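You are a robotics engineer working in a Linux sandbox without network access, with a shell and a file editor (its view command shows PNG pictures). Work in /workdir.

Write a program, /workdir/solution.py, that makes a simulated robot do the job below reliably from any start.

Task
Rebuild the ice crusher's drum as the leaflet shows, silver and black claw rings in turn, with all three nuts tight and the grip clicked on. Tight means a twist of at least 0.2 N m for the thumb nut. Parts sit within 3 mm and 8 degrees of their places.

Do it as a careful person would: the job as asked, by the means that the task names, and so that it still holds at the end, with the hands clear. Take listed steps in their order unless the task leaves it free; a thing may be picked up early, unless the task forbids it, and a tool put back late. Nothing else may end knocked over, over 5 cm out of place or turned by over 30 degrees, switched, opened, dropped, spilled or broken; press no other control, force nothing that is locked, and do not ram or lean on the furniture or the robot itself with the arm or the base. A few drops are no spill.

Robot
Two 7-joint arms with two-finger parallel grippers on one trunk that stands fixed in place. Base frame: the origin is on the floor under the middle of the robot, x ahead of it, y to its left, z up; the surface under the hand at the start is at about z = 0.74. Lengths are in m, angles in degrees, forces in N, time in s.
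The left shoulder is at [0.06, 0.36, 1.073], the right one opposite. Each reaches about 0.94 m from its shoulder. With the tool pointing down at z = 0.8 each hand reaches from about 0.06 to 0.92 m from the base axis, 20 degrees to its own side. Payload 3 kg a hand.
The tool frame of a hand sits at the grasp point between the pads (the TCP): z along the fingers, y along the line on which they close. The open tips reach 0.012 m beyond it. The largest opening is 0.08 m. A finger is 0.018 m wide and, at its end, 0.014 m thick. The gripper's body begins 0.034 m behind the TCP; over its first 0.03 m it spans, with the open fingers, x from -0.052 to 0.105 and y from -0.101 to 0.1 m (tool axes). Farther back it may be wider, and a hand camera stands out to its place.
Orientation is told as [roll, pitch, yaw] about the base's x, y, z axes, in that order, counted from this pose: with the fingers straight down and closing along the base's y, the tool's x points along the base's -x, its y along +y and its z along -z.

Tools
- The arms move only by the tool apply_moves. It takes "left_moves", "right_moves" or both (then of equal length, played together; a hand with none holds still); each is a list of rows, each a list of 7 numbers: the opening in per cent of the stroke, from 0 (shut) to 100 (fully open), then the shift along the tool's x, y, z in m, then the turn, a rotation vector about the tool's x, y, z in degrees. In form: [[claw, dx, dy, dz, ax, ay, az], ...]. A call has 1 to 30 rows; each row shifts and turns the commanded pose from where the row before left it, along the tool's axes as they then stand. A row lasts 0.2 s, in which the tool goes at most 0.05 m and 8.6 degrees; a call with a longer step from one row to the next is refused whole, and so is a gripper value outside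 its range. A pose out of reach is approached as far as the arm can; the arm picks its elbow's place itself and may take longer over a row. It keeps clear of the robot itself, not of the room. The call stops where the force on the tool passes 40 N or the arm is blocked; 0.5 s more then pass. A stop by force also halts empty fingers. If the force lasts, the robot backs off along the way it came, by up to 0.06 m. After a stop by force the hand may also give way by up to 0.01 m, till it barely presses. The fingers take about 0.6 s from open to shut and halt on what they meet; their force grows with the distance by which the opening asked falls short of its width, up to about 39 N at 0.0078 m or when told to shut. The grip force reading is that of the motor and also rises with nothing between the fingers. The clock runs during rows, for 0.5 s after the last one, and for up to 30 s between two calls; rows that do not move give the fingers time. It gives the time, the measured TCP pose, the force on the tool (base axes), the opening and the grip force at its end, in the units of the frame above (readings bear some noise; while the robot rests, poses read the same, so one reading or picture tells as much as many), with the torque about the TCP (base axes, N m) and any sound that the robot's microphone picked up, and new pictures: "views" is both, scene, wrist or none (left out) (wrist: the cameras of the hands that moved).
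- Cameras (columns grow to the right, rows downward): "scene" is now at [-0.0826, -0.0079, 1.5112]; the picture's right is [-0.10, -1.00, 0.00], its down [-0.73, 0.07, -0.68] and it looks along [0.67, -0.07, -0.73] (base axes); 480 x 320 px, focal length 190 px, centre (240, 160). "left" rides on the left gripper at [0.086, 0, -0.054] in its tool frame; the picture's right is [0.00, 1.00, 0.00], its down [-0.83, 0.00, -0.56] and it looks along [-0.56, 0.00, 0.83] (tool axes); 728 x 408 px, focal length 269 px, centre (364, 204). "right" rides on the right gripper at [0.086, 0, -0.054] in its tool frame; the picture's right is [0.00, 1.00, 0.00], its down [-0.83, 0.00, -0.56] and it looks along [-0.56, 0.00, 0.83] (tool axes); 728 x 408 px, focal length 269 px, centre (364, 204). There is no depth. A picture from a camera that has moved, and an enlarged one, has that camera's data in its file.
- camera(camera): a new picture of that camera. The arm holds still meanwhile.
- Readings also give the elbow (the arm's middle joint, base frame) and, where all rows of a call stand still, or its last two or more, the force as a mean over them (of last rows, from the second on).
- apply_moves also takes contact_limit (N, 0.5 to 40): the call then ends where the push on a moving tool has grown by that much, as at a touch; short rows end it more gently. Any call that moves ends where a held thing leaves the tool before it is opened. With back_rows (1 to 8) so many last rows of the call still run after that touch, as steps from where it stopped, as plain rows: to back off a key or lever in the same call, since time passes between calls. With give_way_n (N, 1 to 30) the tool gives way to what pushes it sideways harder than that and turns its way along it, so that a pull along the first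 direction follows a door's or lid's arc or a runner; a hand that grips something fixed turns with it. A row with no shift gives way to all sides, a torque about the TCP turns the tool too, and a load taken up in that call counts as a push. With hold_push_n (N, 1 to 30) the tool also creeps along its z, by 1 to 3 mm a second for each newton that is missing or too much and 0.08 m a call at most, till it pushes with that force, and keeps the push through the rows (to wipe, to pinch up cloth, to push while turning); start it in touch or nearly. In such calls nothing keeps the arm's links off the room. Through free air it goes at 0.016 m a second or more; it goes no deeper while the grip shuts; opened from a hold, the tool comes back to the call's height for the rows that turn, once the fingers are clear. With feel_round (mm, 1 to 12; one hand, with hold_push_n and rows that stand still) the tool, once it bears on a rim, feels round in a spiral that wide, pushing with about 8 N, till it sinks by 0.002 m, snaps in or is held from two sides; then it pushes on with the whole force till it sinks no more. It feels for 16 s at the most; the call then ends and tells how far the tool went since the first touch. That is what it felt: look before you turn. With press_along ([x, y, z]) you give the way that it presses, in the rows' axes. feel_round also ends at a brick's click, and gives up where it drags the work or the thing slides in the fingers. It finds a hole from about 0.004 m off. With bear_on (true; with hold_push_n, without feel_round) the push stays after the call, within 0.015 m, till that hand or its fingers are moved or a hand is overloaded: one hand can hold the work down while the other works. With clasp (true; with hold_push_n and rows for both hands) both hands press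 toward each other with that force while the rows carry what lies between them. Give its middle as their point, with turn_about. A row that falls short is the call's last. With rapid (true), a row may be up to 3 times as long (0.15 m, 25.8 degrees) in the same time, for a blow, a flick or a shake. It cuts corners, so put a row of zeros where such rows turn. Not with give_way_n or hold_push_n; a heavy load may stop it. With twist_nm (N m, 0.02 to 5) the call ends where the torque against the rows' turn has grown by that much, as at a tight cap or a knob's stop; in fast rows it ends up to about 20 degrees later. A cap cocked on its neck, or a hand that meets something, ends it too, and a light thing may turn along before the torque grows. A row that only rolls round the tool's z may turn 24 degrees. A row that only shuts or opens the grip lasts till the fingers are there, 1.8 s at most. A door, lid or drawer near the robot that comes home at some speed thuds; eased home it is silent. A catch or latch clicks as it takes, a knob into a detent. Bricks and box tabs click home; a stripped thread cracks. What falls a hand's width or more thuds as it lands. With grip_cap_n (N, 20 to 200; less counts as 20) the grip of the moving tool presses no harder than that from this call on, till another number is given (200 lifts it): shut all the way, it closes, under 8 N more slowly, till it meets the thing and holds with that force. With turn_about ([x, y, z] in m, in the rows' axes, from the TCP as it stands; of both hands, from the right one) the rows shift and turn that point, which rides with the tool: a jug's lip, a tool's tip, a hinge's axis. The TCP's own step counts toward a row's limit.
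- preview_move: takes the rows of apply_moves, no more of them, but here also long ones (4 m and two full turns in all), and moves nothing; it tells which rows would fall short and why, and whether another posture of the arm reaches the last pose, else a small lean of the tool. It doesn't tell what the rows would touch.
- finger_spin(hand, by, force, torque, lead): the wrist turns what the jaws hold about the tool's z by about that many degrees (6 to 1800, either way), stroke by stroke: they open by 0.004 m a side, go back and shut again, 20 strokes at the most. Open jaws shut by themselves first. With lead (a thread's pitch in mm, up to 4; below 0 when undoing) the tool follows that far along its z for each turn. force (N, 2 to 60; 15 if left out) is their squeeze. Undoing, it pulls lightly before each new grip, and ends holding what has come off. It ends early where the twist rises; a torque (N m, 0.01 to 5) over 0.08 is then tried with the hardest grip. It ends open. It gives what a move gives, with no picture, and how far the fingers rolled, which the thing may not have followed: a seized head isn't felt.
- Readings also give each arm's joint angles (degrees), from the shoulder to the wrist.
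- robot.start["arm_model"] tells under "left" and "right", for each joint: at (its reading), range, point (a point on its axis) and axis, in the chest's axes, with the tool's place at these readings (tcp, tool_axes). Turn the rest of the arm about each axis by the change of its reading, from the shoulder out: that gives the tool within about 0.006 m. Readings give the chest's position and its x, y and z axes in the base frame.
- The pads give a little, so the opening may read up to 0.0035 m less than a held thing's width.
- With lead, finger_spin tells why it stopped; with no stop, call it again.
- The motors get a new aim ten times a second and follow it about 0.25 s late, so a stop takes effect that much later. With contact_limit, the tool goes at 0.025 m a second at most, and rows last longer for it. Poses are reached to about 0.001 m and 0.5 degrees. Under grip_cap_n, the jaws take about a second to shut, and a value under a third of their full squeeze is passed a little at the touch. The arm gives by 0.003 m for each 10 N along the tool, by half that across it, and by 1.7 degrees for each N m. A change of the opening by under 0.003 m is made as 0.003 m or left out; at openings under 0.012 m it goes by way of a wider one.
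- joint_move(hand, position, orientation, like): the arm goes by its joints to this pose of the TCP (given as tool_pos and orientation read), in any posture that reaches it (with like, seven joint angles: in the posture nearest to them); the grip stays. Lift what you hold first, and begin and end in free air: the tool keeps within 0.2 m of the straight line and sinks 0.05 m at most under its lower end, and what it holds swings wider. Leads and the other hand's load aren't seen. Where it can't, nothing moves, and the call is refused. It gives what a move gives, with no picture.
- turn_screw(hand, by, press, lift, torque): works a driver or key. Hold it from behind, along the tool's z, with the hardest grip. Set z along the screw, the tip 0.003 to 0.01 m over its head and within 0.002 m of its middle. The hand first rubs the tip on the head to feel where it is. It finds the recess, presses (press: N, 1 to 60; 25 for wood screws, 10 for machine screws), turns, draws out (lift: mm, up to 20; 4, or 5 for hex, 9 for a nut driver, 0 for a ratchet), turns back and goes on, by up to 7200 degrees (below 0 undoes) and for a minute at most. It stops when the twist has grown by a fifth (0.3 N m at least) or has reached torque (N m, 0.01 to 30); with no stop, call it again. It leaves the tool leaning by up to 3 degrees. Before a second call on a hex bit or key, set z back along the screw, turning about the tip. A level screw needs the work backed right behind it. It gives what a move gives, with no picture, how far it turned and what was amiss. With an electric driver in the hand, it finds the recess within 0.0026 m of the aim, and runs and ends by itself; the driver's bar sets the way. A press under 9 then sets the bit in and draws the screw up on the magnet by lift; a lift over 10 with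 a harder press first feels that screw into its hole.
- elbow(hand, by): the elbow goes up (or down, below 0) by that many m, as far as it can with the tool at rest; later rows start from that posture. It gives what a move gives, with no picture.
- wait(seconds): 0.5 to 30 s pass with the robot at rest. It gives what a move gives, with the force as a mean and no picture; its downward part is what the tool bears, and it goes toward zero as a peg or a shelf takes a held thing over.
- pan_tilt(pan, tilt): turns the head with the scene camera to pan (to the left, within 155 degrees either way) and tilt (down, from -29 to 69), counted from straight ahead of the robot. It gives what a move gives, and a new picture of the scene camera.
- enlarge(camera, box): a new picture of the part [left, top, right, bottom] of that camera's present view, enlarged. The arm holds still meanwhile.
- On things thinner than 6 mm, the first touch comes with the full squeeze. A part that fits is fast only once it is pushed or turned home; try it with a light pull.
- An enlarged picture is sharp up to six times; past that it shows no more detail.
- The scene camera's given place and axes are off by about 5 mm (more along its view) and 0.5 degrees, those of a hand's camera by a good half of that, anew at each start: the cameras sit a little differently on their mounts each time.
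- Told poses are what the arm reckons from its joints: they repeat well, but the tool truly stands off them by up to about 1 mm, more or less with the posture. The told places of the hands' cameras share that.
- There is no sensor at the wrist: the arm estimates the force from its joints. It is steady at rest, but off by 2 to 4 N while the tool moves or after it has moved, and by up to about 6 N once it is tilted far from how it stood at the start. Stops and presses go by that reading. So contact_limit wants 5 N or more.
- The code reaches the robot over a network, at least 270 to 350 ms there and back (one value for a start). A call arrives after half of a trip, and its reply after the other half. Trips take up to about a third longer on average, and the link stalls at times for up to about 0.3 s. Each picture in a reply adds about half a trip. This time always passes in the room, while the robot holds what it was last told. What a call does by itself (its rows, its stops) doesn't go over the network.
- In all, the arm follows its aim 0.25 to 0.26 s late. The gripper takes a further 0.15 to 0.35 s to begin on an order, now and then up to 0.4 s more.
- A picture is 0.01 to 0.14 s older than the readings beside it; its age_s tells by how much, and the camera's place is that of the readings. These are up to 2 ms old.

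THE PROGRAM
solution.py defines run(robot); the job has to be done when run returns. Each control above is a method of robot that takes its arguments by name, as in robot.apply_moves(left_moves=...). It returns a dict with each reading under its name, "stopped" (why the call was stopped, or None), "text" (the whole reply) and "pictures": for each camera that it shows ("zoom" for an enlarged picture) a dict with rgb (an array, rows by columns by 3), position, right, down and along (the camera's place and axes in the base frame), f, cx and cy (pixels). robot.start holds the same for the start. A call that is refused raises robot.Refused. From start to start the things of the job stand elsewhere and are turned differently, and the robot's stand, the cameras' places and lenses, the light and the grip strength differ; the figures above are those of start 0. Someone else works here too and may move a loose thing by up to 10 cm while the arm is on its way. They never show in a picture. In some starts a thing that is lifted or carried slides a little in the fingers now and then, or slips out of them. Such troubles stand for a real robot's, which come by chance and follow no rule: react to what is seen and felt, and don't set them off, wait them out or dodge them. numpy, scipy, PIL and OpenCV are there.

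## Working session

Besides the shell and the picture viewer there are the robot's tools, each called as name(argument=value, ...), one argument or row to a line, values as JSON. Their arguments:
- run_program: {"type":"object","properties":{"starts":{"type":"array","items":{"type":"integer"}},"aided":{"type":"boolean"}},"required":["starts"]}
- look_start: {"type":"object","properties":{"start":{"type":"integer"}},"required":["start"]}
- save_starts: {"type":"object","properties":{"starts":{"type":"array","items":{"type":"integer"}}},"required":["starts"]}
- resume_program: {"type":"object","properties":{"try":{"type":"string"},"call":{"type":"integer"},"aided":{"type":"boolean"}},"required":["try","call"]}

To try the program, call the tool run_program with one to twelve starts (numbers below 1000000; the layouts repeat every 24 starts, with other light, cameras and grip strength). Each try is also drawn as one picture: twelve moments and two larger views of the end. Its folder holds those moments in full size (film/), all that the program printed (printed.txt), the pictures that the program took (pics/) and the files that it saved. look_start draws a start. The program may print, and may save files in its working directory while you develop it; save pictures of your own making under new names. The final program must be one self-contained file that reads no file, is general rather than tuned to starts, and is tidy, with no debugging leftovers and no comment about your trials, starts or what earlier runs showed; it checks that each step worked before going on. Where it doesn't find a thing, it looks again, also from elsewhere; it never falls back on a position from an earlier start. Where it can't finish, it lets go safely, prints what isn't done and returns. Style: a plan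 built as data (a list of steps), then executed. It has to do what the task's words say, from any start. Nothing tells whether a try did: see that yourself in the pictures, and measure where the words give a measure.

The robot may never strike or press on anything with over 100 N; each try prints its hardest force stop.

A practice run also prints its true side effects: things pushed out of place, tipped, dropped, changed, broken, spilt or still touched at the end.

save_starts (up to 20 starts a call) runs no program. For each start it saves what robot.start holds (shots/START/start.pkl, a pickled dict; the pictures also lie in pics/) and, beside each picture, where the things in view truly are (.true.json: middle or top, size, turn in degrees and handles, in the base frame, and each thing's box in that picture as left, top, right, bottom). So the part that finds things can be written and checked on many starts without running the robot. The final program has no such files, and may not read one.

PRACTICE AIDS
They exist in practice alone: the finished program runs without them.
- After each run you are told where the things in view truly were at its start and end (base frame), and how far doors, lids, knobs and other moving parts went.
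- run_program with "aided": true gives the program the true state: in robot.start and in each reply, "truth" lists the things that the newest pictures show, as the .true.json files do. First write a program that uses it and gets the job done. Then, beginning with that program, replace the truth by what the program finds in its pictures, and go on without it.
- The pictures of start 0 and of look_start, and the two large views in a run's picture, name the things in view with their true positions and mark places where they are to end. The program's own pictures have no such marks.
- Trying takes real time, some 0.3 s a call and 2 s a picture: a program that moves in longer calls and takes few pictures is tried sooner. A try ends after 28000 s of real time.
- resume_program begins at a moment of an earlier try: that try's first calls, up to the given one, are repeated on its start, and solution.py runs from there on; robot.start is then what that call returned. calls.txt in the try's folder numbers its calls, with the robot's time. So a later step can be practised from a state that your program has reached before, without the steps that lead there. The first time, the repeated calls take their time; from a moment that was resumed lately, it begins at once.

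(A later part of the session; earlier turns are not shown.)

```bash
cd /workdir && cat src/e_find.py src/f_grasp.py
```

```text
# ---------------------------------------------------------------- finding parts

TABLE, MAT, NEST = 0.740, 0.012, 0.011
CELL, LEVEL, BINS = 1.25 * MM, 4 * MM, 8
LEVEL_POSE, UPSIDE_DOWN, ON_SIDE = np.eye(4), turn("x", 180), turn("x", 90)


def tilts(degrees, directions):
    return [turn("z", a) @ turn("x", d) @ turn("z", -a) for d in degrees for a in directions]


class Kind:
    """A sort of part.

    period is its symmetry about its own axis, lies lists the ways it may rest with the likelier ones first,
    twins are turns that a picture may confuse with the true pose, and tint bounds its colour against the mat's,
    as log2 of red to green, blue to green, and green.
    """

    def __init__(self, name, shape, period, sure, tint, lies, twins=()):
        self.name, self.shape, self.period, self.sure, self.lies = name, shape, period, sure, lies
        self.tint, self.twins = np.array(tint).T, [LEVEL_POSE, *twins]
        self.stencils = {}

    def stencil(self, stage):
        """For each lie: its pose, edge points seen from above with their directions, inner points and spins."""
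        if stage not in self.stencils:
            self.stencils[stage] = [self._stencil(lie) for lie in self.lies[stage]]
        return self.stencils[stage]

    def _stencil(self, lie):
        shape = self.shape
        T = shift(*-put(lie, shape.middle)) @ lie
        T = shift(z=-put(T, shape.points)[:, 2].min()) @ T
        index = shape.outline(put(inv(T), (0.01, 0.013, 10.0)))
        points, tangents = put(T, shape.points[index]), shape.tangents[index] @ T[:3, :3].T
        keep = (np.abs(tangents[:, 2]) < 0.8) & (points[:, 2] < 45 * MM)
        points, directions = points[keep], np.arctan2(tangents[keep, 1], tangents[keep, 0])
        reach = np.linalg.norm(points[:, :2], axis=1).max()
        chosen = scattered(np.c_[points / reach, np.cos(2 * directions), np.sin(2 * directions)], 48)
        inner = put(T, shape.bulk)
        inner = inner[inner[:, 2] < 25 * MM]
        period = self.period if abs(lie[2, 2]) > 0.999 else 360
        spins = np.linspace(0, period, int(np.ceil(np.radians(period) * reach / (2.6 * MM))), endpoint=False)
        return T, points[chosen], directions[chosen], inner[np.linspace(0, len(inner) - 1, 14).astype(int)[1:-1]], spins


def about(at, T):
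    return shift(*at) @ T @ inv(shift(*at))


ROUND, EIGHT_WAYS = 1e-3, range(0, 360, 45)
METAL, TEAL = [(-0.1, 0.6), (-0.6, 0.2), (-1.3, 2)], [(-1.2, -0.1), (-0.4, 0.1), (-3, -0.2)]
SILVER, BLACK = ring_shape(30), ring_shape(0)
STAND = Kind("base", BASE, 360, 1.0, TEAL, [[LEVEL_POSE], [], []],
             [about(BASE.middle, turn("z", a)) for a in (-6, -3, 3, 6, 174, 177, 180, 183, 186)])
PLATE = Kind("top plate", plate_shape(), 360, 1.1, TEAL, [[LEVEL_POSE], tilts([14], EIGHT_WAYS), []])
CRANK = Kind("crank", crank_shape(), 360, 1.05, METAL,
             [[LEVEL_POSE], tilts([9], (90, 270)) + tilts([18], EIGHT_WAYS), tilts([90], (0, 180))])
COMB = Kind("comb", comb_shape(), 360, 1.2, METAL, [[LEVEL_POSE], tilts([18], EIGHT_WAYS), [UPSIDE_DOWN, turn("y", 90)]],
            [turn("z", 180), about((0, 0, 0.007), UPSIDE_DOWN)])
RING = Kind("ring", BLACK, 60, 0.85, [(-0.3, 0.9), (-0.9, 0.5), (-6, 2)],
            [[LEVEL_POSE], tilts([18], (0, 30)), [UPSIDE_DOWN] + tilts([158], (0, 30))])
NUT = Kind("nut", nut_shape(), ROUND, 1.4, [(0.8, 5), (-1, 0.5), (-4, 1)], [[LEVEL_POSE], tilts([25, 45, 65], [0]), [ON_SIDE]])
BUSH = Kind("bush", bush_shape(), ROUND, 1.35, [(0, 1.3), (-3, -0.15), (-2.5, 2)],
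            [[LEVEL_POSE, UPSIDE_DOWN], tilts([25, 45, 135, 155], [0]), tilts([70, 90], [0])],
            [about((0, 0, 0.002), UPSIDE_DOWN)])
GRIP = Kind("grip", grip_shape(), ROUND, 1.05, [(-0.4, 0.7), (-0.7, 0.4), (-7, -0.6)],
            [[ON_SIDE], tilts([68, 112], [0]), [LEVEL_POSE, UPSIDE_DOWN]], [about((0, 0, 0.02), UPSIDE_DOWN)])


class Sheet:
    """A view's edge directions and colours, laid out on level planes above the table."""

    def __init__(self, view):
        self.view, self.rim = view, int(0.1 / CELL)
        axes = [view.eye[0] + np.arange(-0.16, 0.30, CELL), view.eye[1] + np.arange(-0.28, 0.28, CELL)]
        self.spots = np.stack(np.meshgrid(*axes, indexing="ij"), -1)
        self.planes, self.tints = {}, {}

    def pixels(self, level):
        height = np.full((*self.spots.shape[:2], 1), TABLE + MAT / 2 + level * LEVEL)
        return self.view.project(np.concatenate([self.spots, height], -1))

    def edges(self, level):
        if level not in self.planes:
            pixels = self.pixels(level)
            field = edge_field(sample(self.view.smooth(0.7), pixels), 0.7) * self.view.within(pixels)[..., None]
            self.planes[level] = [np.pad((100 * field @ np.float32([np.cos(a), -np.sin(a)])).astype(np.int16), self.rim)
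                                  for a in np.arange(BINS) * 2 * np.pi / BINS]
        return self.planes[level]

    def tinted(self, kind):
        if kind not in self.tints:
            colours = sample(self.view.colours, self.pixels(2))
            fits = ((colours > kind.tint[0]) & (colours < kind.tint[1])).all(2)
            self.tints[kind] = np.pad(200 * (fits.astype(np.int16) - 1), self.rim)
        return self.tints[kind]

    def matches(self, kind, stage, most):
        """The best places, as (score, pose), for this kind in the lies of one stage."""
        rows, columns = self.spots.shape[:2]
        best, which, poses = np.zeros((rows, columns), np.int16), np.zeros((rows, columns), np.int16), []
        for lie, points, directions, inner, spins in kind.stencil(stage):
            planes = [self.edges(level) for level in np.rint(points[:, 2] / LEVEL).astype(int)]
            for spin in spins:
                spun = turn("z", spin)
                cells = np.rint(put(spun, np.vstack([points, inner]))[:, :2] / CELL).astype(int) + self.rim
                bins = np.rint((directions + np.radians(spin)) / np.pi * BINS).astype(int) % BINS
                layers = [plane[k] for plane, k in zip(planes, bins)] + [self.tinted(kind)] * len(inner)
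                total = np.zeros_like(best)
                for layer, (i, j) in zip(layers, cells):
                    total += layer[i:i + rows, j:j + columns]
                which[total > best] = len(poses)
                np.maximum(best, total, out=best)
                poses.append(spun @ lie)
        found = []
        while len(found) < most and best.max() > 700:
            i, j = np.unravel_index(best.argmax(), best.shape)
            found.append((best[i, j] / 4800, shift(*self.spots[i, j], TABLE + MAT / 2) @ poses[which[i, j]]))
            cv2.circle(best, (int(j), int(i)), int(12 * MM / CELL), 0, -1)
        return found


class Part:
    """A part as it was seen."""

    def __init__(self, kind, T, shape=None, merit=0.0):
        self.kind, self.pose, self.shape, self.merit, self.darkest = kind, T, shape or kind.shape, merit, 0.0

    @property
    def middle(self):
        return put(self.pose, self.shape.middle)

    def shade(self, view):
        """How bright a ring's claws are against the mat."""
        claws = ngon(0.021, 6, 27 + 30 * (self.shape is SILVER)) @ np.eye(2, 3) + 0.004 * UP
        return np.median(sample(view.colours, view.project(put(self.pose, claws)))[:, 2])

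    def dye(self, black):
        """Make this a black or a silver ring: their claws stand differently to the bore."""
        shape = BLACK if black else SILVER
        if shape is not self.shape:
            self.pose, self.shape = self.pose @ turn("z", 30), shape

    def points(self):
        return put(self.pose, np.vstack([self.shape.bulk, self.shape.points[::5]]))

    def overlaps(self, other):
        if np.linalg.norm(self.middle - other.middle) > self.shape.radius + other.shape.radius:
            return False
        distances = cKDTree(other.points()[:, :2]).query(self.points()[:, :2])[0]
        return (distances < (NEST if other.kind is STAND else 2 * MM)).mean() > (0.7 if other.kind is STAND else 0.3)


def clear_views(views, point):
    """The views that show the point, the nearest first."""
    showing = [view for view in views if view.within(view.project(point), 15) and not view.blocked(point[None])[0]]
    return sorted(showing, key=lambda view: np.linalg.norm(view.eye - point))


def levelled(shape, T):
    """T turned about the shape's middle till its axis is upright or level, whichever is nearer."""
    axis = T[:3, 2]
    aim = unit(axis * (1, 1, 0) if abs(axis[2]) < 0.7 else axis * UP)
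    return about(put(T, shape.middle), pose(Rotation.align_vectors([aim], [axis])[0].as_matrix())) @ T


def best_lie(shape, starts, views, ranges, reaches, may_tilt=True):
    """The best fit from any of the starts. A tilted pose has to fit clearly better than a level one."""
    def fitted(T, tilt):
        start = aligned(shape, T, views, ranges, step=reaches[0] / 2.5)
        return Fit(shape, start, views, spread(5, tilt, 6, ranges[2] + 1), reaches, most=200)

    free = max((fitted(T, 7 if may_tilt else 0.4) for T in starts), key=lambda fit: fit.score)
    level = levelled(shape, free.pose)
    if apart(level, free.pose)[1] > 16:
        return free
    return max(fitted(level, 0.4), free, key=lambda fit: fit.score - 0.05 * (fit is free))


def confirmed(kind, T, likeness, views):
    """The part that a match stands for, with its pose fitted to the nearest views; None if they don't bear it out."""
    shape, showing = kind.shape, clear_views(views, put(T, kind.shape.middle))
    if len(showing) < 2:
        return None
    views = [showing[0], *showing[1:5][-2:]]
    fit = best_lie(shape, [T @ twin for twin in kind.twins], views, (6, 6, 8), (3, 2, 1.2), kind is not STAND)
    foot = put(fit.pose, shape.points)[:, 2].min()
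    if fit.score < 0.45 or not TABLE - 6 * MM < foot < TABLE + MAT + 7 * MM:
        return None
    part = Part(kind, fit.pose, merit=fit.score + likeness)
    if kind is RING:
        part.darkest = min(part.shade(view) for view in showing[:8])
    return part


def find_parts(views, wanted, known=()):
    """Up to the wanted number of each kind, apart from the known parts. Odd lies are tried only where needed."""
    candidates, found = [], []
    for stage, penalty in enumerate((0.0, 0.05, 0.25)):
        matches = {kind: [] for kind, count in wanted.items()
                   if sum(part.kind is kind and part.merit > 0 for part in found) < count}
        for sheet in map(Sheet, views[1::2]):
            for kind in matches:
                matches[kind] += sheet.matches(kind, stage, wanted[kind] + 2)
        for kind in matches:
            sure = [part for part in found if part.merit > 0]
            tries = 3 * wanted[kind] + 3
            for likeness, T in sorted(matches[kind], key=lambda match: -match[0]):
                if tries and not any(Part(kind, T).overlaps(other) for other in [*sure, *known]):
                    part, tries = confirmed(kind, T, likeness - kind.sure - penalty, views), tries - 1
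                    candidates += [part] if part else []
                    sure += [part] if part and part.merit > 0 else []
            found = []
            for part in sorted(candidates, key=lambda p: -p.merit):
                room = sum(other.kind is part.kind for other in found) < wanted[part.kind]
                if room and not any(part.overlaps(other) for other in [*found, *known]):
                    found.append(part)
    return found


def on_blue(view, pixels):
    return (np.abs(sample(view.colours, pixels)) < (0.13, 0.13, 0.9)).all(-1)


def find_mat(views):
    """Points that cover the top of the mat."""
    spots = np.stack(np.meshgrid(np.arange(0.2, 1.1, 2 * MM), np.arange(-0.7, 0.7, 2 * MM), [TABLE + MAT]), -1)[:, :, 0]
    blue, seen = np.zeros(spots.shape[:2]), np.zeros(spots.shape[:2])
    for view in views:
        pixels = view.project(spots)
        near = view.within(pixels) & (np.linalg.norm(spots - view.eye, axis=2) < 0.46)
        blue += near & on_blue(view, pixels)
        seen += near
    mask = cv2.morphologyEx((blue > 0.5 * seen).astype(np.uint8), cv2.MORPH_OPEN, np.ones((7, 7), np.uint8))
    outlines = cv2.findContours(mask, cv2.RETR_EXTERNAL, cv2.CHAIN_APPROX_SIMPLE)[0]
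    if outlines:
        mask[:] = 0
        cv2.fillPoly(mask, [np.rint(cv2.boxPoints(cv2.minAreaRect(max(outlines, key=cv2.contourArea)))).astype(np.int32)], 1)
    return spots[mask > 0]


def stereo(first, second, parts):
    """Points of whatever stands up from the table in two neighbouring views, less the parts and the fingers."""
    if put(inv(first.camera), second.eye)[0] < 0:
        first, second = second, first
    lens = np.array([[first.f, 0, first.centre[0]], [0, first.f, first.centre[1]], [0, 0, 1]])
    between, size = inv(second.camera) @ first.camera, tuple(int(n) for n in first.size)
    *frames, depths = cv2.stereoRectify(lens, None, lens, None, size, between[:3, :3].copy(), between[:3, 3:].copy())[:5]
    maps = [cv2.initUndistortRectifyMap(lens, None, frames[k], frames[k + 2], size, cv2.CV_32FC1) for k in (0, 1)]
    pair = [cv2.copyMakeBorder(cv2.remap(cv2.GaussianBlur(view.rgb, (0, 0), 0.7), *grid, cv2.INTER_LINEAR),
                               0, 0, 144, 0, cv2.BORDER_CONSTANT) for view, grid in zip((first, second), maps)]
    matcher = cv2.StereoSGBM_create(16, 128, 5, P1=600, P2=3600, disp12MaxDiff=1, uniquenessRatio=15,
                                    speckleWindowSize=50, speckleRange=1, mode=cv2.STEREO_SGBM_MODE_HH)
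    disparity = matcher.compute(*pair)[:, 144:].astype(np.float32) / 16
    points = put(first.camera, cv2.reprojectImageTo3D(disparity, depths)[disparity >= 16] @ frames[0])
    points = points[(points[:, 2] > TABLE + MAT + 5 * MM) & (np.linalg.norm(points - first.eye, axis=1) < 0.48)]
    for view in (first, second):
        known = np.zeros(first.size[::-1], np.uint8)
        for things, width in ((view.blocks, 25), ([(part.shape, part.pose) for part in parts], 13)):
            pixels = view.project(np.vstack([put(T, np.vstack([shape.bulk, shape.points])) for shape, T in things]))
            marks = np.zeros_like(known)
            marks[tuple(pixels[view.within(pixels, 0)].astype(int).T[::-1])] = 1
            known |= cv2.dilate(marks, np.ones((width, width), np.uint8))
        points = points[view.within(view.project(points))]
        column, row = view.project(points).astype(int).T
        points = points[known[row, column] == 0]
    return points


def find_clutter(pairs, parts, mat, cell=5 * MM):
    """Points on everything else that stands on the table. Those on the smooth mat and those afloat are false."""
    seen = [np.unique(np.floor(stereo(*pair, parts) / cell), axis=0, return_counts=True) for pair in pairs]
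    clouds = [(cells[counts >= 3] + 0.5) * cell for cells, counts in seen]
    points = np.unique(np.vstack(clouds), axis=0)
    witnesses = sum(cKDTree(cloud).query(points)[0] < 2.5 * cell for cloud in clouds if len(cloud))
    neighbours = cKDTree(points).query_ball_point(points, 4 * cell, return_length=True)
    see_through = sum(view.within(view.project(points)) & on_blue(view, view.project(points)) for view, _ in pairs)
    off_mat = cKDTree(mat[:, :2]).query(points[:, :2])[0] > cell
    points = points[off_mat & (see_through < 2) & ((witnesses >= 2) & (neighbours >= 6) | (neighbours >= 30))]
    tree = cKDTree(points)
    count, thing = connected_components(tree.sparse_distance_matrix(tree, 3 * cell))
    foot, size = np.full(count, np.inf), np.bincount(thing, minlength=count)
    np.minimum.at(foot, thing, points[:, 2] - TABLE)
    return points[((foot < 0.04) | (foot < 0.13) & (size >= 25))[thing]]


# ---------------------------------------------------------------- grasps

class Grasp(NamedTuple):
    tool: np.ndarray    # in the part's frame
    width: float
    lean: float         # between the tool's axis and the part's
    cost: float
    skews: tuple        # by how much the hand may come in turned; the part swings into line as the fingers shut


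def pinches(centre, width, spins, cost=0.0, backs=(3, 5, 7, 8, 9.5), skews=(), frame=LEVEL_POSE):
    """Grasps on two opposite faces: spun about the frame's axis, leaned about the closing line, and drawn back (mm)."""
    tools = [(shift(*np.array(centre) * MM) @ frame @ upright((0, 0, 0), spin) @ turn("y", lean) @ shift(z=-back * MM), back)
             for spin in spins for lean in range(-165, 181, 15) for back in backs]
    return [Grasp(tool, width * MM, round(angle(tool[:3, 2], -UP)), cost + 0.03 * back, (0, *skews)) for tool, back in tools]


def ring_grasps(phase):
    """By the hub's flats or corners, or across the tips of two claws."""
    return (pinches((0, 0, 11.5), 26, range(30, 360, 60), 0, (7, 8)) + pinches((0, 0, 11.5), 26, range(0, 360, 60), 0.6, (7, 8))
            + pinches((0, 0, 2.5), 68, range(phase + 14, phase + 374, 60), 3.0, (6, 10)))


ALL_ROUND, ALONG_X, ALONG_Y = range(0, 360, 15), (90, 270), (0, 180)
SLIGHT, WIDE = (-15, 15), (-15, 15, -30, 30, -42, 42)
GRASPS = {
    SILVER: ring_grasps(30),
    BLACK: ring_grasps(0),
    COMB.shape: [grasp for x, y, width, spins, cost, skews in (
        (0, -22, 16, ALONG_X, 0.0, SLIGHT), (0, 27, 16, ALONG_X, 0.3, SLIGHT), (0, -28, 16, ALONG_X, 0.5, WIDE[:4]),
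        (0, 33, 16, ALONG_X, 1.5, WIDE[:4]), (0, -34, 16, ALONG_X, 1.5, WIDE[:4]),
        (0, 0, 76, ALONG_Y, 2.0, ()), (-5, 0, 76, ALONG_Y, 2.5, ()), (5, 0, 76, ALONG_Y, 2.5, ()))
        for grasp in pinches((x, y, 7), width, spins, cost, (3, 5, 7, 8, 9.5, 12), skews)],
    PLATE.shape: (pinches((22, 0, 5), 40, ALONG_Y, skews=SLIGHT) + pinches((0, 0, 5), 40, ALONG_Y, 0.5, skews=SLIGHT)
                  + pinches((47, 30, 5), 18, ALONG_X, 1.0, skews=SLIGHT) + pinches((47, -30, 5), 18, ALONG_X, 1.0, skews=SLIGHT)),
    BUSH.shape: pinches((0, 0, 6.5), 28, ALL_ROUND, backs=(5, 7.5, 9.5)),
    NUT.shape: (pinches((0, 0, 6), 26.7, ALL_ROUND, backs=(5, 8, 9.5))
                + pinches((0, 0, 6), 12, ALONG_Y, 1.0, (5, 9.5), SLIGHT, ON_SIDE)),
    CRANK.shape: (pinches((0, 0, 9), 24, ALONG_Y, 0, (5, 8)) + pinches((0, 0, 9), 24, (30, 150, 210, 330), 0.5, (5, 8))
                  + pinches((0, 0, 9), 24, (45, 135, 225, 315), 1.0, (5, 8, 12))
                  + pinches((-24, 0, 4.5), 15.3, ALONG_Y, 2.0, skews=WIDE[:4])
                  + pinches((-50, 0, 4.5), 16.2, ALONG_Y, 3.0, skews=WIDE[:4])),
    GRIP.shape: (pinches((0, 0, 12), 22, ALL_ROUND, 0.0, (3.3, 5)) + pinches((0, 0, 29), 22, ALL_ROUND, 0.1, (3.3, 5, 7.5))
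                 + pinches((0, 0, 20), 22, ALL_ROUND, 0.3, (3.3, 7.5), WIDE)
                 + pinches((0, 0, 6), 22, ALL_ROUND, 1.0, (3.3, 7.5), WIDE) + pinches((0, 0, 33), 22, ALL_ROUND, 1.0, (7.5,), WIDE)
                 + pinches((0, 0, 20), 40, ALONG_Y, 1.0, (3.3, 7.5, 11), WIDE[:4], ON_SIDE)),
}


class Choice(NamedTuple):
    """A way to take a part, and where it goes from there: home, over to the other hand, or aside."""
    part: Part
    hand: Hand
    grasp: Grasp
    skew: float
    play: float
    onward: str

    @property
    def tool(self):
        tool = self.part.pose @ self.grasp.tool
        return about(put(tool, (0, 0, 6 * MM)), turn("z", self.skew)) @ tool if self.skew else tool

    @property
    def opening(self):
        skew = np.radians(abs(self.skew))
        return min(STROKE, (self.grasp.width + 0.018 * np.sin(skew)) / np.cos(skew) + self.play)


def crowding(tool, opening, hazards, most=np.inf):
    """The cost of bringing the open hand to this pose. A hazard is points, and for margins (mm) the cost per mm inside."""
    cost = 0.0
    for points, margins in hazards:
        room = clearance(tool, opening, points, 0.06) / MM if cost < most else np.inf
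        cost += sum(weight * max(0.0, margin - room) for margin, weight in margins.items())
    return cost


def cheapest(options, *surcharges, most=1000.0):
    """Options (cost, thing) in the order of their cost plus surcharges, which are worked out only where needed."""
    heap = [(cost, number, 0) for number, (cost, _) in enumerate(options)]
    heapq.heapify(heap)
    while heap and heap[0][0] < most:
        cost, number, paid = heapq.heappop(heap)
        if paid == len(surcharges):
            yield cost, options[number][1]
        else:
            heapq.heappush(heap, (cost + surcharges[paid](options[number][1]), number, paid + 1))
```

```bash
cd /workdir && cat src/g_job.py src/h_run.py
```

```text
# ---------------------------------------------------------------- the plan

class Step(NamedTuple):
    name: str
    kind: Kind
    shape: Shape
    seat: np.ndarray    # where the part ends, in the base's frame
    tip: float          # the top of the post that it goes on
    threaded: float     # the height from which the post guides it home
    finish: str         # slide, press or screw

    @property
    def most_lean(self):
        return 0 if self.finish == "screw" else 30


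SHAFT, RODS, PIN = 0.1375, 0.1055, 0.137
CRANK_SEAT = shift(z=0.1075)


def level_steps(level):
    colour, shape = (("silver", SILVER), ("black", BLACK))[level % 2]
    return [Step(f"{colour} ring {level + 1}", RING, shape, shift(z=0.014 * level), SHAFT, 0.102, "slide"),
            Step(f"comb {level + 1}", COMB, COMB.shape, shift(0.047, 0, 0.014 * level), RODS, 0.095, "slide")]


PLAN = [
    *(step for level in range(6) for step in level_steps(level)),
    Step("top plate", PLATE, PLATE.shape, shift(z=0.084), SHAFT, 0.097, "slide"),
    Step("bush", BUSH, BUSH.shape, shift(z=0.094), SHAFT, 0.101, "press"),
    Step("first rod nut", NUT, NUT.shape, shift(0.047, 0.030, 0.094), RODS, RODS - 0.0035, "screw"),
    Step("second rod nut", NUT, NUT.shape, shift(0.047, -0.030, 0.094), RODS, RODS - 0.0035, "screw"),
    Step("crank", CRANK, CRANK.shape, CRANK_SEAT, SHAFT, 0.112, "slide"),
    Step("thumb nut", NUT, NUT.shape, shift(z=0.1255), SHAFT, SHAFT - 0.0035, "screw"),
    Step("grip", GRIP, GRIP.shape, shift(-0.080, 0, 0.1165), PIN, 0.128, "press"),
]
PITCH, SNUG, TIGHT, HARDEST_TWIST = 1.25 * MM, 0.32, 0.45, 0.7
PUSHES = ((15, 0.003), (28, 0.003), (40, 0.003), (40, 0.005))   # the force in N, and the step that sets the speed
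TRAVEL, STAND_OFF, HOVER, LONGEST_SLIDE = 0.955, 0.06, SHAFT + 0.035, 0.088
MEETING_PLACE = (0.50, 0.0, 1.06)
TRIES = 6
WAYS = {"home": 0.0, "over": 4.0, "aside": 5.0}     # what it costs to go on from a grasp in each way
PLAYS = ((0.012, 0.0), (0.007, 0.4), (0.004, 1.5))  # how much wider than the part the fingers open, and at what cost
MOST_CROWDING = 7.0


# ---------------------------------------------------------------- moving about and looking

def raised(T, *others):
    """T lifted till the hand, turned as in any of these poses, passes over the posts."""
    tilt = np.radians(min(90, max(angle(S[:3, 2], -UP) for S in (T, *others))))
    height = TRAVEL + max(0.0, 0.105 * np.sin(tilt) - 0.036 * np.cos(tilt) - 0.012)
    return shift(z=max(0.0, height - T[2, 3])) @ T


class Bench:
    """Both hands, and what they know of the table."""

    def __init__(self, robot):
        self.hands = [Hand(robot, "left"), Hand(robot, "right")]
        self.base, self.loose, self.done, self.misses, self.surveys = None, [], [], [], 0
        self.mat = self.clutter = np.zeros((0, 3))

    def other(self, hand):
        return self.hands[hand is self.hands[0]]

    def route(self, hand, goal):
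        """Up, across and down to the goal, swinging toward the robot if something tall stands in the way."""
        first, last = raised(hand.aim, goal), raised(goal, hand.aim)
        tall = self.clutter[self.clutter[:, 2] > TRAVEL - 0.05]
        routes = [[first, shift(-pull) @ first, shift(-pull) @ last, last] for pull in (0.0, 0.06, 0.12)]
        room = lambda route: min(0.02, *(clearance(T, STROKE, tall) for T in hand.path(route, 0.04, 15)))
        return [*max(routes, key=room), goal]

    def travel(self, hand, goal, opening=None):
        distance, degrees = apart(hand.aim, goal)
        path = [goal] if distance < 0.02 and degrees < 10 else self.route(hand, goal)
        stopped = hand.move(*path, opening=opening, settle=1)
        if stopped:
            raise Trouble(f"the {hand.side} hand was stopped on its way: {stopped}")
        hand.lift_elbow()

    def park(self, hand):
        if not hand.parked:
            self.travel(hand, hand.rest)

    def go(self, hand, goal, opening=None):
        """Bring a hand to a pose in free air, with the other one out of its way."""
        self.park(self.other(hand))
        self.travel(hand, goal, opening)

    def calibrate(self):
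        for hand in self.hands:
            for x, lean in ((0.45, 20), (0.35, 30), (0.50, 10)):
                self.go(hand, upright((x, 0.22 * hand.sign, 1.0), lean=(0, lean, 0)))
                if hand.calibrate():
                    break
            else:
                raise Trouble(f"the {hand.side} camera does not show its fingers")

    def built(self, done=None):
        return [Part(STAND, self.base)] + [Part(step.kind, self.base @ step.seat, step.shape) for step in done or self.done]

    def blocks(self, but=None):
        return [(part.shape, part.pose) for part in self.built() if part.kind is not but]

    def survey(self):
        """Look the table over, each time from other places; find the base, the loose parts, the mat and the clutter."""
        back, aside = ((0.0, 0.0), (0.03, -0.05), (0.06, 0.06))[self.surveys % 3]
        self.surveys += 1
        rows = []
        for hand in self.hands:
            for x, lean, order in ((0.44, 20, -1), (0.64, 15, 1)):
                rows.append([])
                for y in (0.10, 0.17, 0.24, 0.31)[::order]:
                    tool = upright((0, 0, 0), lean=(0, lean, 0))
                    eye = np.array([x - back, (y + aside) * hand.sign, 1.08])
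                    self.go(hand, shift(*(eye - (tool @ CAMERA_IN_TOOL)[:3, 3])) @ tool, STROKE)
                    rows[-1].append(hand.look(blocks=self.blocks() if self.done else []))
        views, to_do = [view for row in rows for view in row], PLAN[len(self.done):]
        wanted = {} if self.done else {STAND: 1}
        for kind in (PLATE, CRANK, COMB, RING, NUT, GRIP, BUSH):
            wanted[kind] = sum(step.kind is kind for step in to_do)
        found = find_parts(views, wanted, self.built() if self.done else [])
        rings = sorted((part for part in found if part.kind is RING), key=lambda ring: ring.darkest)
        for rank, ring in enumerate(rings):
            ring.dye(rank < sum(step.shape is BLACK for step in to_do) if len(rings) == wanted[RING] else ring.darkest < -1.6)
        self.loose = [part for part in found if part.kind is not STAND]
        self.base = next((part.pose for part in found if part.kind is STAND), self.base)
        self.mat = find_mat(views)
        if self.base is None or not len(self.mat):
            raise Trouble("the base is not to be seen")
        self.clutter = find_clutter([pair for row in rows for pair in zip(row, row[1:])], self.loose + self.built(), self.mat)

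    def inspect(self, hand, part):
        """Measure a loose part from near by."""
        view = hand.look_at(part.shape, part.pose, 0.012, self.blocks())
        fit = best_lie(part.shape, [part.pose @ twin for twin in part.kind.twins], [view], (9, 9, 0), (2.5, 1.5, 0.7, 0.4))
        if fit.score < 0.4:
            raise Trouble(f"the {part.kind.name} is not where it was seen")
        part.pose = fit.pose

    def in_hand(self, hand, shape, held, blocks=()):
        """The pose, in the tool's frame, of the part that was last known to be held so."""
        view = hand.look_at(shape, hand.pose @ held, 0.008, blocks)
        fit = Fit(shape, view.tool @ held, [view], spread(2, 4))
        if fit.score < 0.6:
            starts = [view.tool @ turn("y", a) @ held @ turn("z", b) for a in (0, -10, 10, -20, 20) for b in (0, -10, 10)]
            fits = [Fit(shape, aligned(shape, T, [view], (6, 6, 6)), [view], spread(3, 6), most=200) for T in starts]
            fit = max(fit, *fits, key=lambda f: f.score)
        if fit.score < 0.3:
            raise Trouble("the part is not to be seen in the hand")
        return inv(view.tool) @ fit.pose

    def find_seat(self, step, hand, blocks=()):
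        """Measure the step's post as this hand sees it from where it is; returns the pose of the seat on it."""
        low = 0.014 * sum(done.kind is RING for done in self.done) - 0.014
        around = put(self.base, [(x, y, z) for x in (-0.03, 0.07) for y in (-0.045, 0.045) for z in (low, 0.14)])
        view = hand.look(around, [*self.blocks(but=STAND), *blocks])
        fit = Fit(BASE, aligned(BASE, self.base, [view], (4, 4, 0), step=0.5), [view], spread(2, 0.25, 0.7, 1.0), (1.5, 0.7, 0.4))
        if fit.score > 0.35:
            self.base = levelled(BASE, fit.pose)
        if step.kind is not GRIP:
            return (fit.pose if fit.score > 0.35 else self.base) @ step.seat
        view = hand.look_at(CRANK.shape, self.base @ CRANK_SEAT, 0.008, [*self.blocks(but=CRANK), *blocks])
        fit = max((Fit(CRANK.shape, self.base @ CRANK_SEAT @ turn("z", a), [view], spread(1, 1, 3), (2, 1, 0.5))
                   for a in range(-6, 7, 2)), key=lambda f: f.score)
        if fit.score < 0.35:
            raise Trouble("the crank's pin is not to be seen")
        return fit.pose @ inv(CRANK_SEAT) @ step.seat

    def on_post(self, step, hand, seat, least):
        """Where the step's part is seen on its post, with at least this score; None if it isn't there."""
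        shape, doubt = step.shape, spread(0.5, 1, 3, 2)
        for span in (0.004, step.tip - step.seat[2, 3] + 0.004):
            corners = put(seat, shape.corners(0.008))
            view = hand.look(np.vstack([corners, corners + span * UP]), self.blocks())
            fit = max((Fit(shape, shift(z=rise) @ seat, [view], doubt, (2, 1, 0.5), most=250) for rise in np.arange(0, span, 0.003)),
                      key=lambda f: f.score)
            if fit.score > 0.55:
                break
        return fit.pose if fit.score > least else None


# ---------------------------------------------------------------- choosing a grasp

class Planner(Bench):
    """Works out how to get at a part."""

    def hazards(self, part, done=None):
        """What the hand has to keep off at this part, the two tall sorts first; with done, as the drum will then stand."""
        near = lambda points, reach: points[np.linalg.norm(points[:, :2] - part.middle[:2], axis=1) < reach]
        table = np.stack(np.meshgrid(*[np.arange(-0.16, 0.16, 0.006)] * 2, [0]), -1).reshape(-1, 3) + (*part.middle[:2], TABLE)
        ground = np.vstack([near(table, 0.06), table[::4], near(self.mat, 0.06), near(self.mat[::29], 0.16)])
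        foot = part.points()[:, 2].min()
        ground[:, 2] += np.clip(wrap(foot - TABLE, MAT), -2 * MM, 2 * MM)
        others = np.vstack([np.zeros((0, 3))] + [p.points()[::3] for p in self.loose if p is not part and done is None])
        built = np.vstack([p.points()[::7] for p in self.built(done)])
        nest = put(self.base, [(x, y, -0.004) for x in np.arange(-0.066, 0.082, 0.004) for y in np.arange(-0.06, 0.061, 0.004)])
        clutter = near(self.clutter, 0.2)
        low = clutter[:, 2] < TABLE + 0.04
        return [(near(np.vstack([built, nest]), 0.25), {6: 0.4, 1: 10.0}), (clutter[~low], {16: 0.15, 6: 0.6, 0: 3.0}),
                (ground, {1.5: 3.0}), (part.points(), {1.5: 1.0}), (near(others, 0.2), {4: 0.4, 0: 1.0}), (clutter[low], {4: 0.2})]

    def seated(self, step, hand, held, near):
        """The tool's pose with the part on its seat, turned as its symmetry allows to suit the arm."""
        tools = [self.base @ step.seat @ turn("z", a) @ inv(held) for a in np.arange(0, 360, max(step.kind.period, 15))]
        return min(tools, key=lambda T: hand.effort(T) + abs(hand.unwound(T) - hand.unwound(near)) / 1000)

    def release_height(self, tool, opening):
        """How far above this pose the hand has to stay to keep off what is built."""
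        points = np.vstack([part.points()[::2] for part in self.built()])
        points, low, high = points[points[:, 2] > tool[2, 3] - 0.06], -0.2 * MM, 0.16
        while high - low > 0.2 * MM:
            rise = (low + high) / 2
            free = clearance(shift(z=rise) @ tool, opening, points, 0.1, 2 * MM) > 1.2 * MM
            low, high = (low, rise) if free else (rise, high)
        return max(high, 0.0)

    def way_home(self, step, hand, grasp, near):
        """The tool's poses over the post and at its lowest, and their cost; none if this grasp can't bring the part there."""
        seat, height = self.seated(step, hand, inv(grasp.tool), near), step.seat[2, 3]
        hover = shift(z=HOVER - height) @ seat
        rise = self.release_height(seat, grasp.width + 0.006) if hand.stretch(hover) < 1 else np.inf
        if rise > (0.5 * MM if step.finish == "screw" else step.threaded - height):
            return [], np.inf
        return [hover, shift(z=rise) @ seat], (rise > LONGEST_SLIDE) + 2 * hand.strain(seat) ** 6 + 3 * hand.stretch(hover) ** 2

    def partner(self, step, taker, held, width):
        """A grasp with which the taker gets a part that the other hand holds so, and can bring it home; or None."""
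        giver = put(inv(held), hand_points(width + 0.008))
        hazards = [(giver, {2.5: 4.0, 12: 0.1}), (Part(step.kind, LEVEL_POSE, step.shape).points(), {1.5: 1.0})]
        options = [(grasp.cost + grasp.lean / 30, grasp) for grasp in GRASPS[step.shape] if grasp.lean <= step.most_lean]
        for _, grasp in cheapest(options, lambda grasp: crowding(grasp.tool, grasp.width + 0.010, hazards), most=6):
            if self.way_home(step, taker, grasp, taker.aim)[0]:
                return grasp

    @staticmethod
    def offered(step, held):
        """A nut goes on either way up, so the side that faces away from the hand counts as its top."""
        return held @ about(NUT.shape.middle, UPSIDE_DOWN) if step.kind is NUT and held[2, 2] < 0 else held

    def options(self, step, part, ways):
        """Every choice for this part, with what it costs in free space."""
        for grasp in GRASPS[step.shape]:
            tilt = angle(part.pose[:3, :3] @ grasp.tool[:3, 2], -UP)
            skews = grasp.skews if tilt < 48 else ()
            onward = {"home" if grasp.lean <= step.most_lean else "over", "aside"} & set(ways)
            for skew, hand in product(skews, self.hands):
                tool = Choice(part, hand, grasp, skew, 0, "").tool
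                if hand.strain(tool) < 0.95 and hand.stretch(tool) < 1:
                    cost = (grasp.cost + tilt / 25 + abs(skew) / 15 + 4 * max(0, -hand.sign * tool[1, 3]) + hand.strain(tool) ** 4
                            + 2 * hand.stretch(tool) ** 2
                            + sum(4 for miss in self.misses if np.less(apart(miss, tool), (0.012, 25)).all()))
                    for way, (play, extra) in product(onward, PLAYS):
                        yield (cost + extra + ways[way] + (grasp.lean / 30 if way == "home" else 0),
                               Choice(part, hand, grasp, skew, play, way))

    def choices(self, step, parts, ways=WAYS, done=None):
        """The choices whose crowding is bearable, the cheapest first, each with its cost and its path on to the post."""
        hazards, known = {part: self.hazards(part, done) for part in parts}, {}

        def once(key, work, *arguments):
            if key not in known:
                known[key] = work(*arguments)
            return known[key]

        def squeeze(choice):
            tool, around = choice.tool, hazards[choice.part]
            cost = crowding(tool, choice.opening, around, MOST_CROWDING)
            for rise in (0.0, 0.04, 0.08)[:3 * (cost < MOST_CROWDING)]:
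                cost = max(cost, crowding(shift(z=rise) @ tool @ shift(z=-STAND_OFF), max(choice.opening, 0.045), around[:2]))
            return cost if cost < MOST_CROWDING else np.inf

        def surcharge(choice):
            return once((choice.part, id(choice.grasp), choice.skew, choice.play), squeeze, choice)

        def onward(choice):
            if choice.onward == "home":
                return once((choice.hand, id(choice.grasp)), self.way_home, step, choice.hand, choice.grasp, choice.tool)
            if choice.onward == "over":
                held, taker = self.offered(step, inv(choice.grasp.tool)), self.other(choice.hand)
                if not once((taker, *held[:3, 2:].round(4).flat), self.partner, step, taker, held, choice.grasp.width):
                    return [], np.inf
            return [], 0.0

        options = [option for part in parts for option in self.options(step, part, ways)]
        for cost, choice in cheapest(options, surcharge, lambda choice: onward(choice)[1]):
            yield cost, choice, onward(choice)[0]

    def choose(self, step, parts, ways=WAYS):
        """The cheapest choice that the arm can carry out; None if there is none."""
        for _, choice, home in islice(self.choices(step, parts, ways), 60):
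            self.park(self.other(choice.hand))
            if choice.hand.reaches(raised(choice.tool @ shift(z=-STAND_OFF)), choice.tool, raised(choice.tool), *home):
                return choice


class Handler(Planner):
    pass


# ---------------------------------------------------------------- putting in place

class Job(Handler):
    """Carries out the steps of the plan."""

    @staticmethod
    def lean_on(hand, seat):
        hand.push(10)

    @staticmethod
    def wiggle(hand, seat):
        hand.push(8, *(about(seat[:3, 3], turn("z", a)) @ hand.aim for a in (4, -4, 0)), twist_nm=0.4)

    @staticmethod
    def feel(hand, seat):
        hand.push(10, feel_round=2)

    def put_on(self, step, hand, held):
        """Thread the held part on its post and lower it as far as the hand can go. Returns its seat and its pose."""
        bottom = step.seat[2, 3] + step.shape.low[2]
        for _ in range(3):
            tool = self.seated(step, hand, held, hand.pose)
            self.go(hand, shift(z=HOVER - bottom) @ tool)
            held = self.in_hand(hand, step.shape, held, self.blocks())
            seat = self.find_seat(step, hand, [(step.shape, hand.pose @ held)])
            spin = heading((inv(seat) @ tool @ held)[:3, 0])
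            tool = seat @ turn("z", spin - wrap(spin, step.kind.period)) @ inv(held)
            lowest = shift(z=self.release_height(tool, hand.width + 0.006) + 0.5 * MM) @ tool
            height = lambda: step.seat[2, 3] + (inv(seat) @ hand.pose @ held)[2, 3]
            hand.move(shift(z=step.tip - bottom + 0.005) @ tool, step=0.02, contact_limit=12, settle=1)
            hand.move(lowest, step=0.005, contact_limit=8, settle=1)
            for coax in (self.lean_on, self.wiggle, self.feel, None):
                if not hand.holding:
                    raise Trouble(f"the {step.kind.name} has left the fingers")
                if height() < step.threaded + 1 * MM:
                    return seat, hand.pose @ held
                if coax:
                    coax(hand, seat)
                    hand.move(shift(z=lowest[2, 3] - hand.pose[2, 3]) @ hand.pose, step=0.005, contact_limit=8, settle=1)
        raise Trouble("it does not go on its post")

    def withdraw(self, step, hand):
        """Let go of the part on its post and lift the hand clear."""
        if hand.holding:
            hand.jaws(hand.width + 0.006)
        hand.move(shift(z=max(0.0, self.base[2, 3] + max(HOVER, step.seat[2, 3] + 0.06) + 0.02 - hand.aim[2, 3])) @ hand.aim, settle=1)

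    def slide(self, step, hand, seat, part):
        self.withdraw(step, hand)

    def press(self, step, hand, seat, part):
        """Push the part home with the finger ends, harder each time. The grip has to click; the bush makes no sound."""
        self.withdraw(step, hand)
        top = put(seat, step.shape.high * UP) + 0.012 * UP
        tool = upright(top, spin_and_lean(hand.aim)[0])
        self.travel(hand, shift(z=max(0.06, hand.aim[2, 3] - top[2])) @ tool,
                    0.016 if step.tip > step.seat[2, 3] + step.shape.high[2] else 0.0)
        hand.move(shift(z=part[2, 3] - seat[2, 3] + 0.004) @ tool, step=0.02, contact_limit=10, settle=1)
        clicked = lambda: step.kind is GRIP and any(either.clicked for either in self.hands)
        for newtons, speed in PUSHES:
            hand.move(shift(z=-0.035) @ tool, step=speed, contact_limit=newtons)
            if clicked() or step.kind is BUSH and newtons == 40 and hand.pose[2, 3] < top[2] + 3 * MM:
                break
        self.withdraw(step, hand)
        if step.kind is GRIP and not clicked():
            raise Trouble("it has not clicked")

    def screw(self, step, hand, seat, part):
        """Run the nut down, then tighten it till the twist is there or the hardest grip slips on it."""
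        if not hand.holding:
            tool = upright(put(seat, (0, 0, 0.0145 + part[2, 3] - seat[2, 3])), spin_and_lean(hand.aim)[0])
            self.travel(hand, shift(z=STAND_OFF) @ tool, 0.04)
            self.grip(hand, tool, GRASPS[step.shape][0], 0.04)
        lowest, stops = hand.pose[2, 3] - part[2, 3] + seat[2, 3], 0
        for _ in range(7):
            twist, idle = hand.spin(1800, PITCH, SNUG + 0.06 * stops)
            stops += bool(twist) or idle > 500
            if stops > (0 if hand.pose[2, 3] < lowest + 2.5 * MM else 2):
                break
        if hand.pose[2, 3] > lowest + 3 * MM:
            hand.spin(-720, PITCH, HARDEST_TWIST)
            raise Trouble("it does not run down its thread")
        slipped = 0.0
        for _ in range(5):
            twist, idle = hand.spin(450, PITCH, HARDEST_TWIST)
            slipped += idle
            if twist > TIGHT or slipped > 250:
                return self.withdraw(step, hand)
        raise Trouble("it has not come tight")

    def attempt(self, step, afresh):
        """One try at a step; afresh, it first looks at the post and, if need be, at the whole table."""
        part, stuck = None, []
        if afresh and self.base is not None:
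            place = put(self.base @ step.seat, (0, 0, 0))
            hand = self.hands[int(place[1] < 0)]
            self.go(hand, upright((*place[:2], self.base[2, 3] + 0.22)), 0.05)
            seat = self.find_seat(step, hand)
            part = self.on_post(step, hand, seat, 0.5)
        if part is None and (afresh or not self.surveys):
            self.survey()
        if part is not None and step.finish == "slide" and part[2, 3] > seat[2, 3] + 2.5 * MM:
            part, stuck = None, [Part(step.kind, part, step.shape)]
        if part is None:
            if step.kind is CRANK:
                self.make_room(step)
            hand, held = self.pick(step, stuck or [loose for loose in self.loose if loose.shape is step.shape])
            seat, part = self.put_on(step, hand, held)
        getattr(self, step.finish)(step, hand, seat, part)
        part = self.on_post(step, hand, seat, 0.35)
        if part is None or part[2, 3] > seat[2, 3] + 2.5 * MM:
            raise Trouble("it is not on its seat")

    def do(self, step):
        for hand in self.hands:
            hand.clicked = False
        for number in range(TRIES):
            try:
                self.attempt(step, afresh=number > 0)
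                self.done.append(step)
                return
            except Trouble as trouble:
                print(f"{step.name}: {trouble}")
                self.let_go()
        raise Trouble(f"the {step.name} could not be put in place")


def run(robot):
    job = Job(robot)
    try:
        job.calibrate()
        for step in PLAN:
            job.do(step)
        print("The drum is rebuilt.")
    except (Trouble, robot.Refused) as trouble:
        print(f"Stopped: {trouble}. Not done: {', '.join(step.name for step in PLAN[len(job.done):])}.")
    job.let_go()
```

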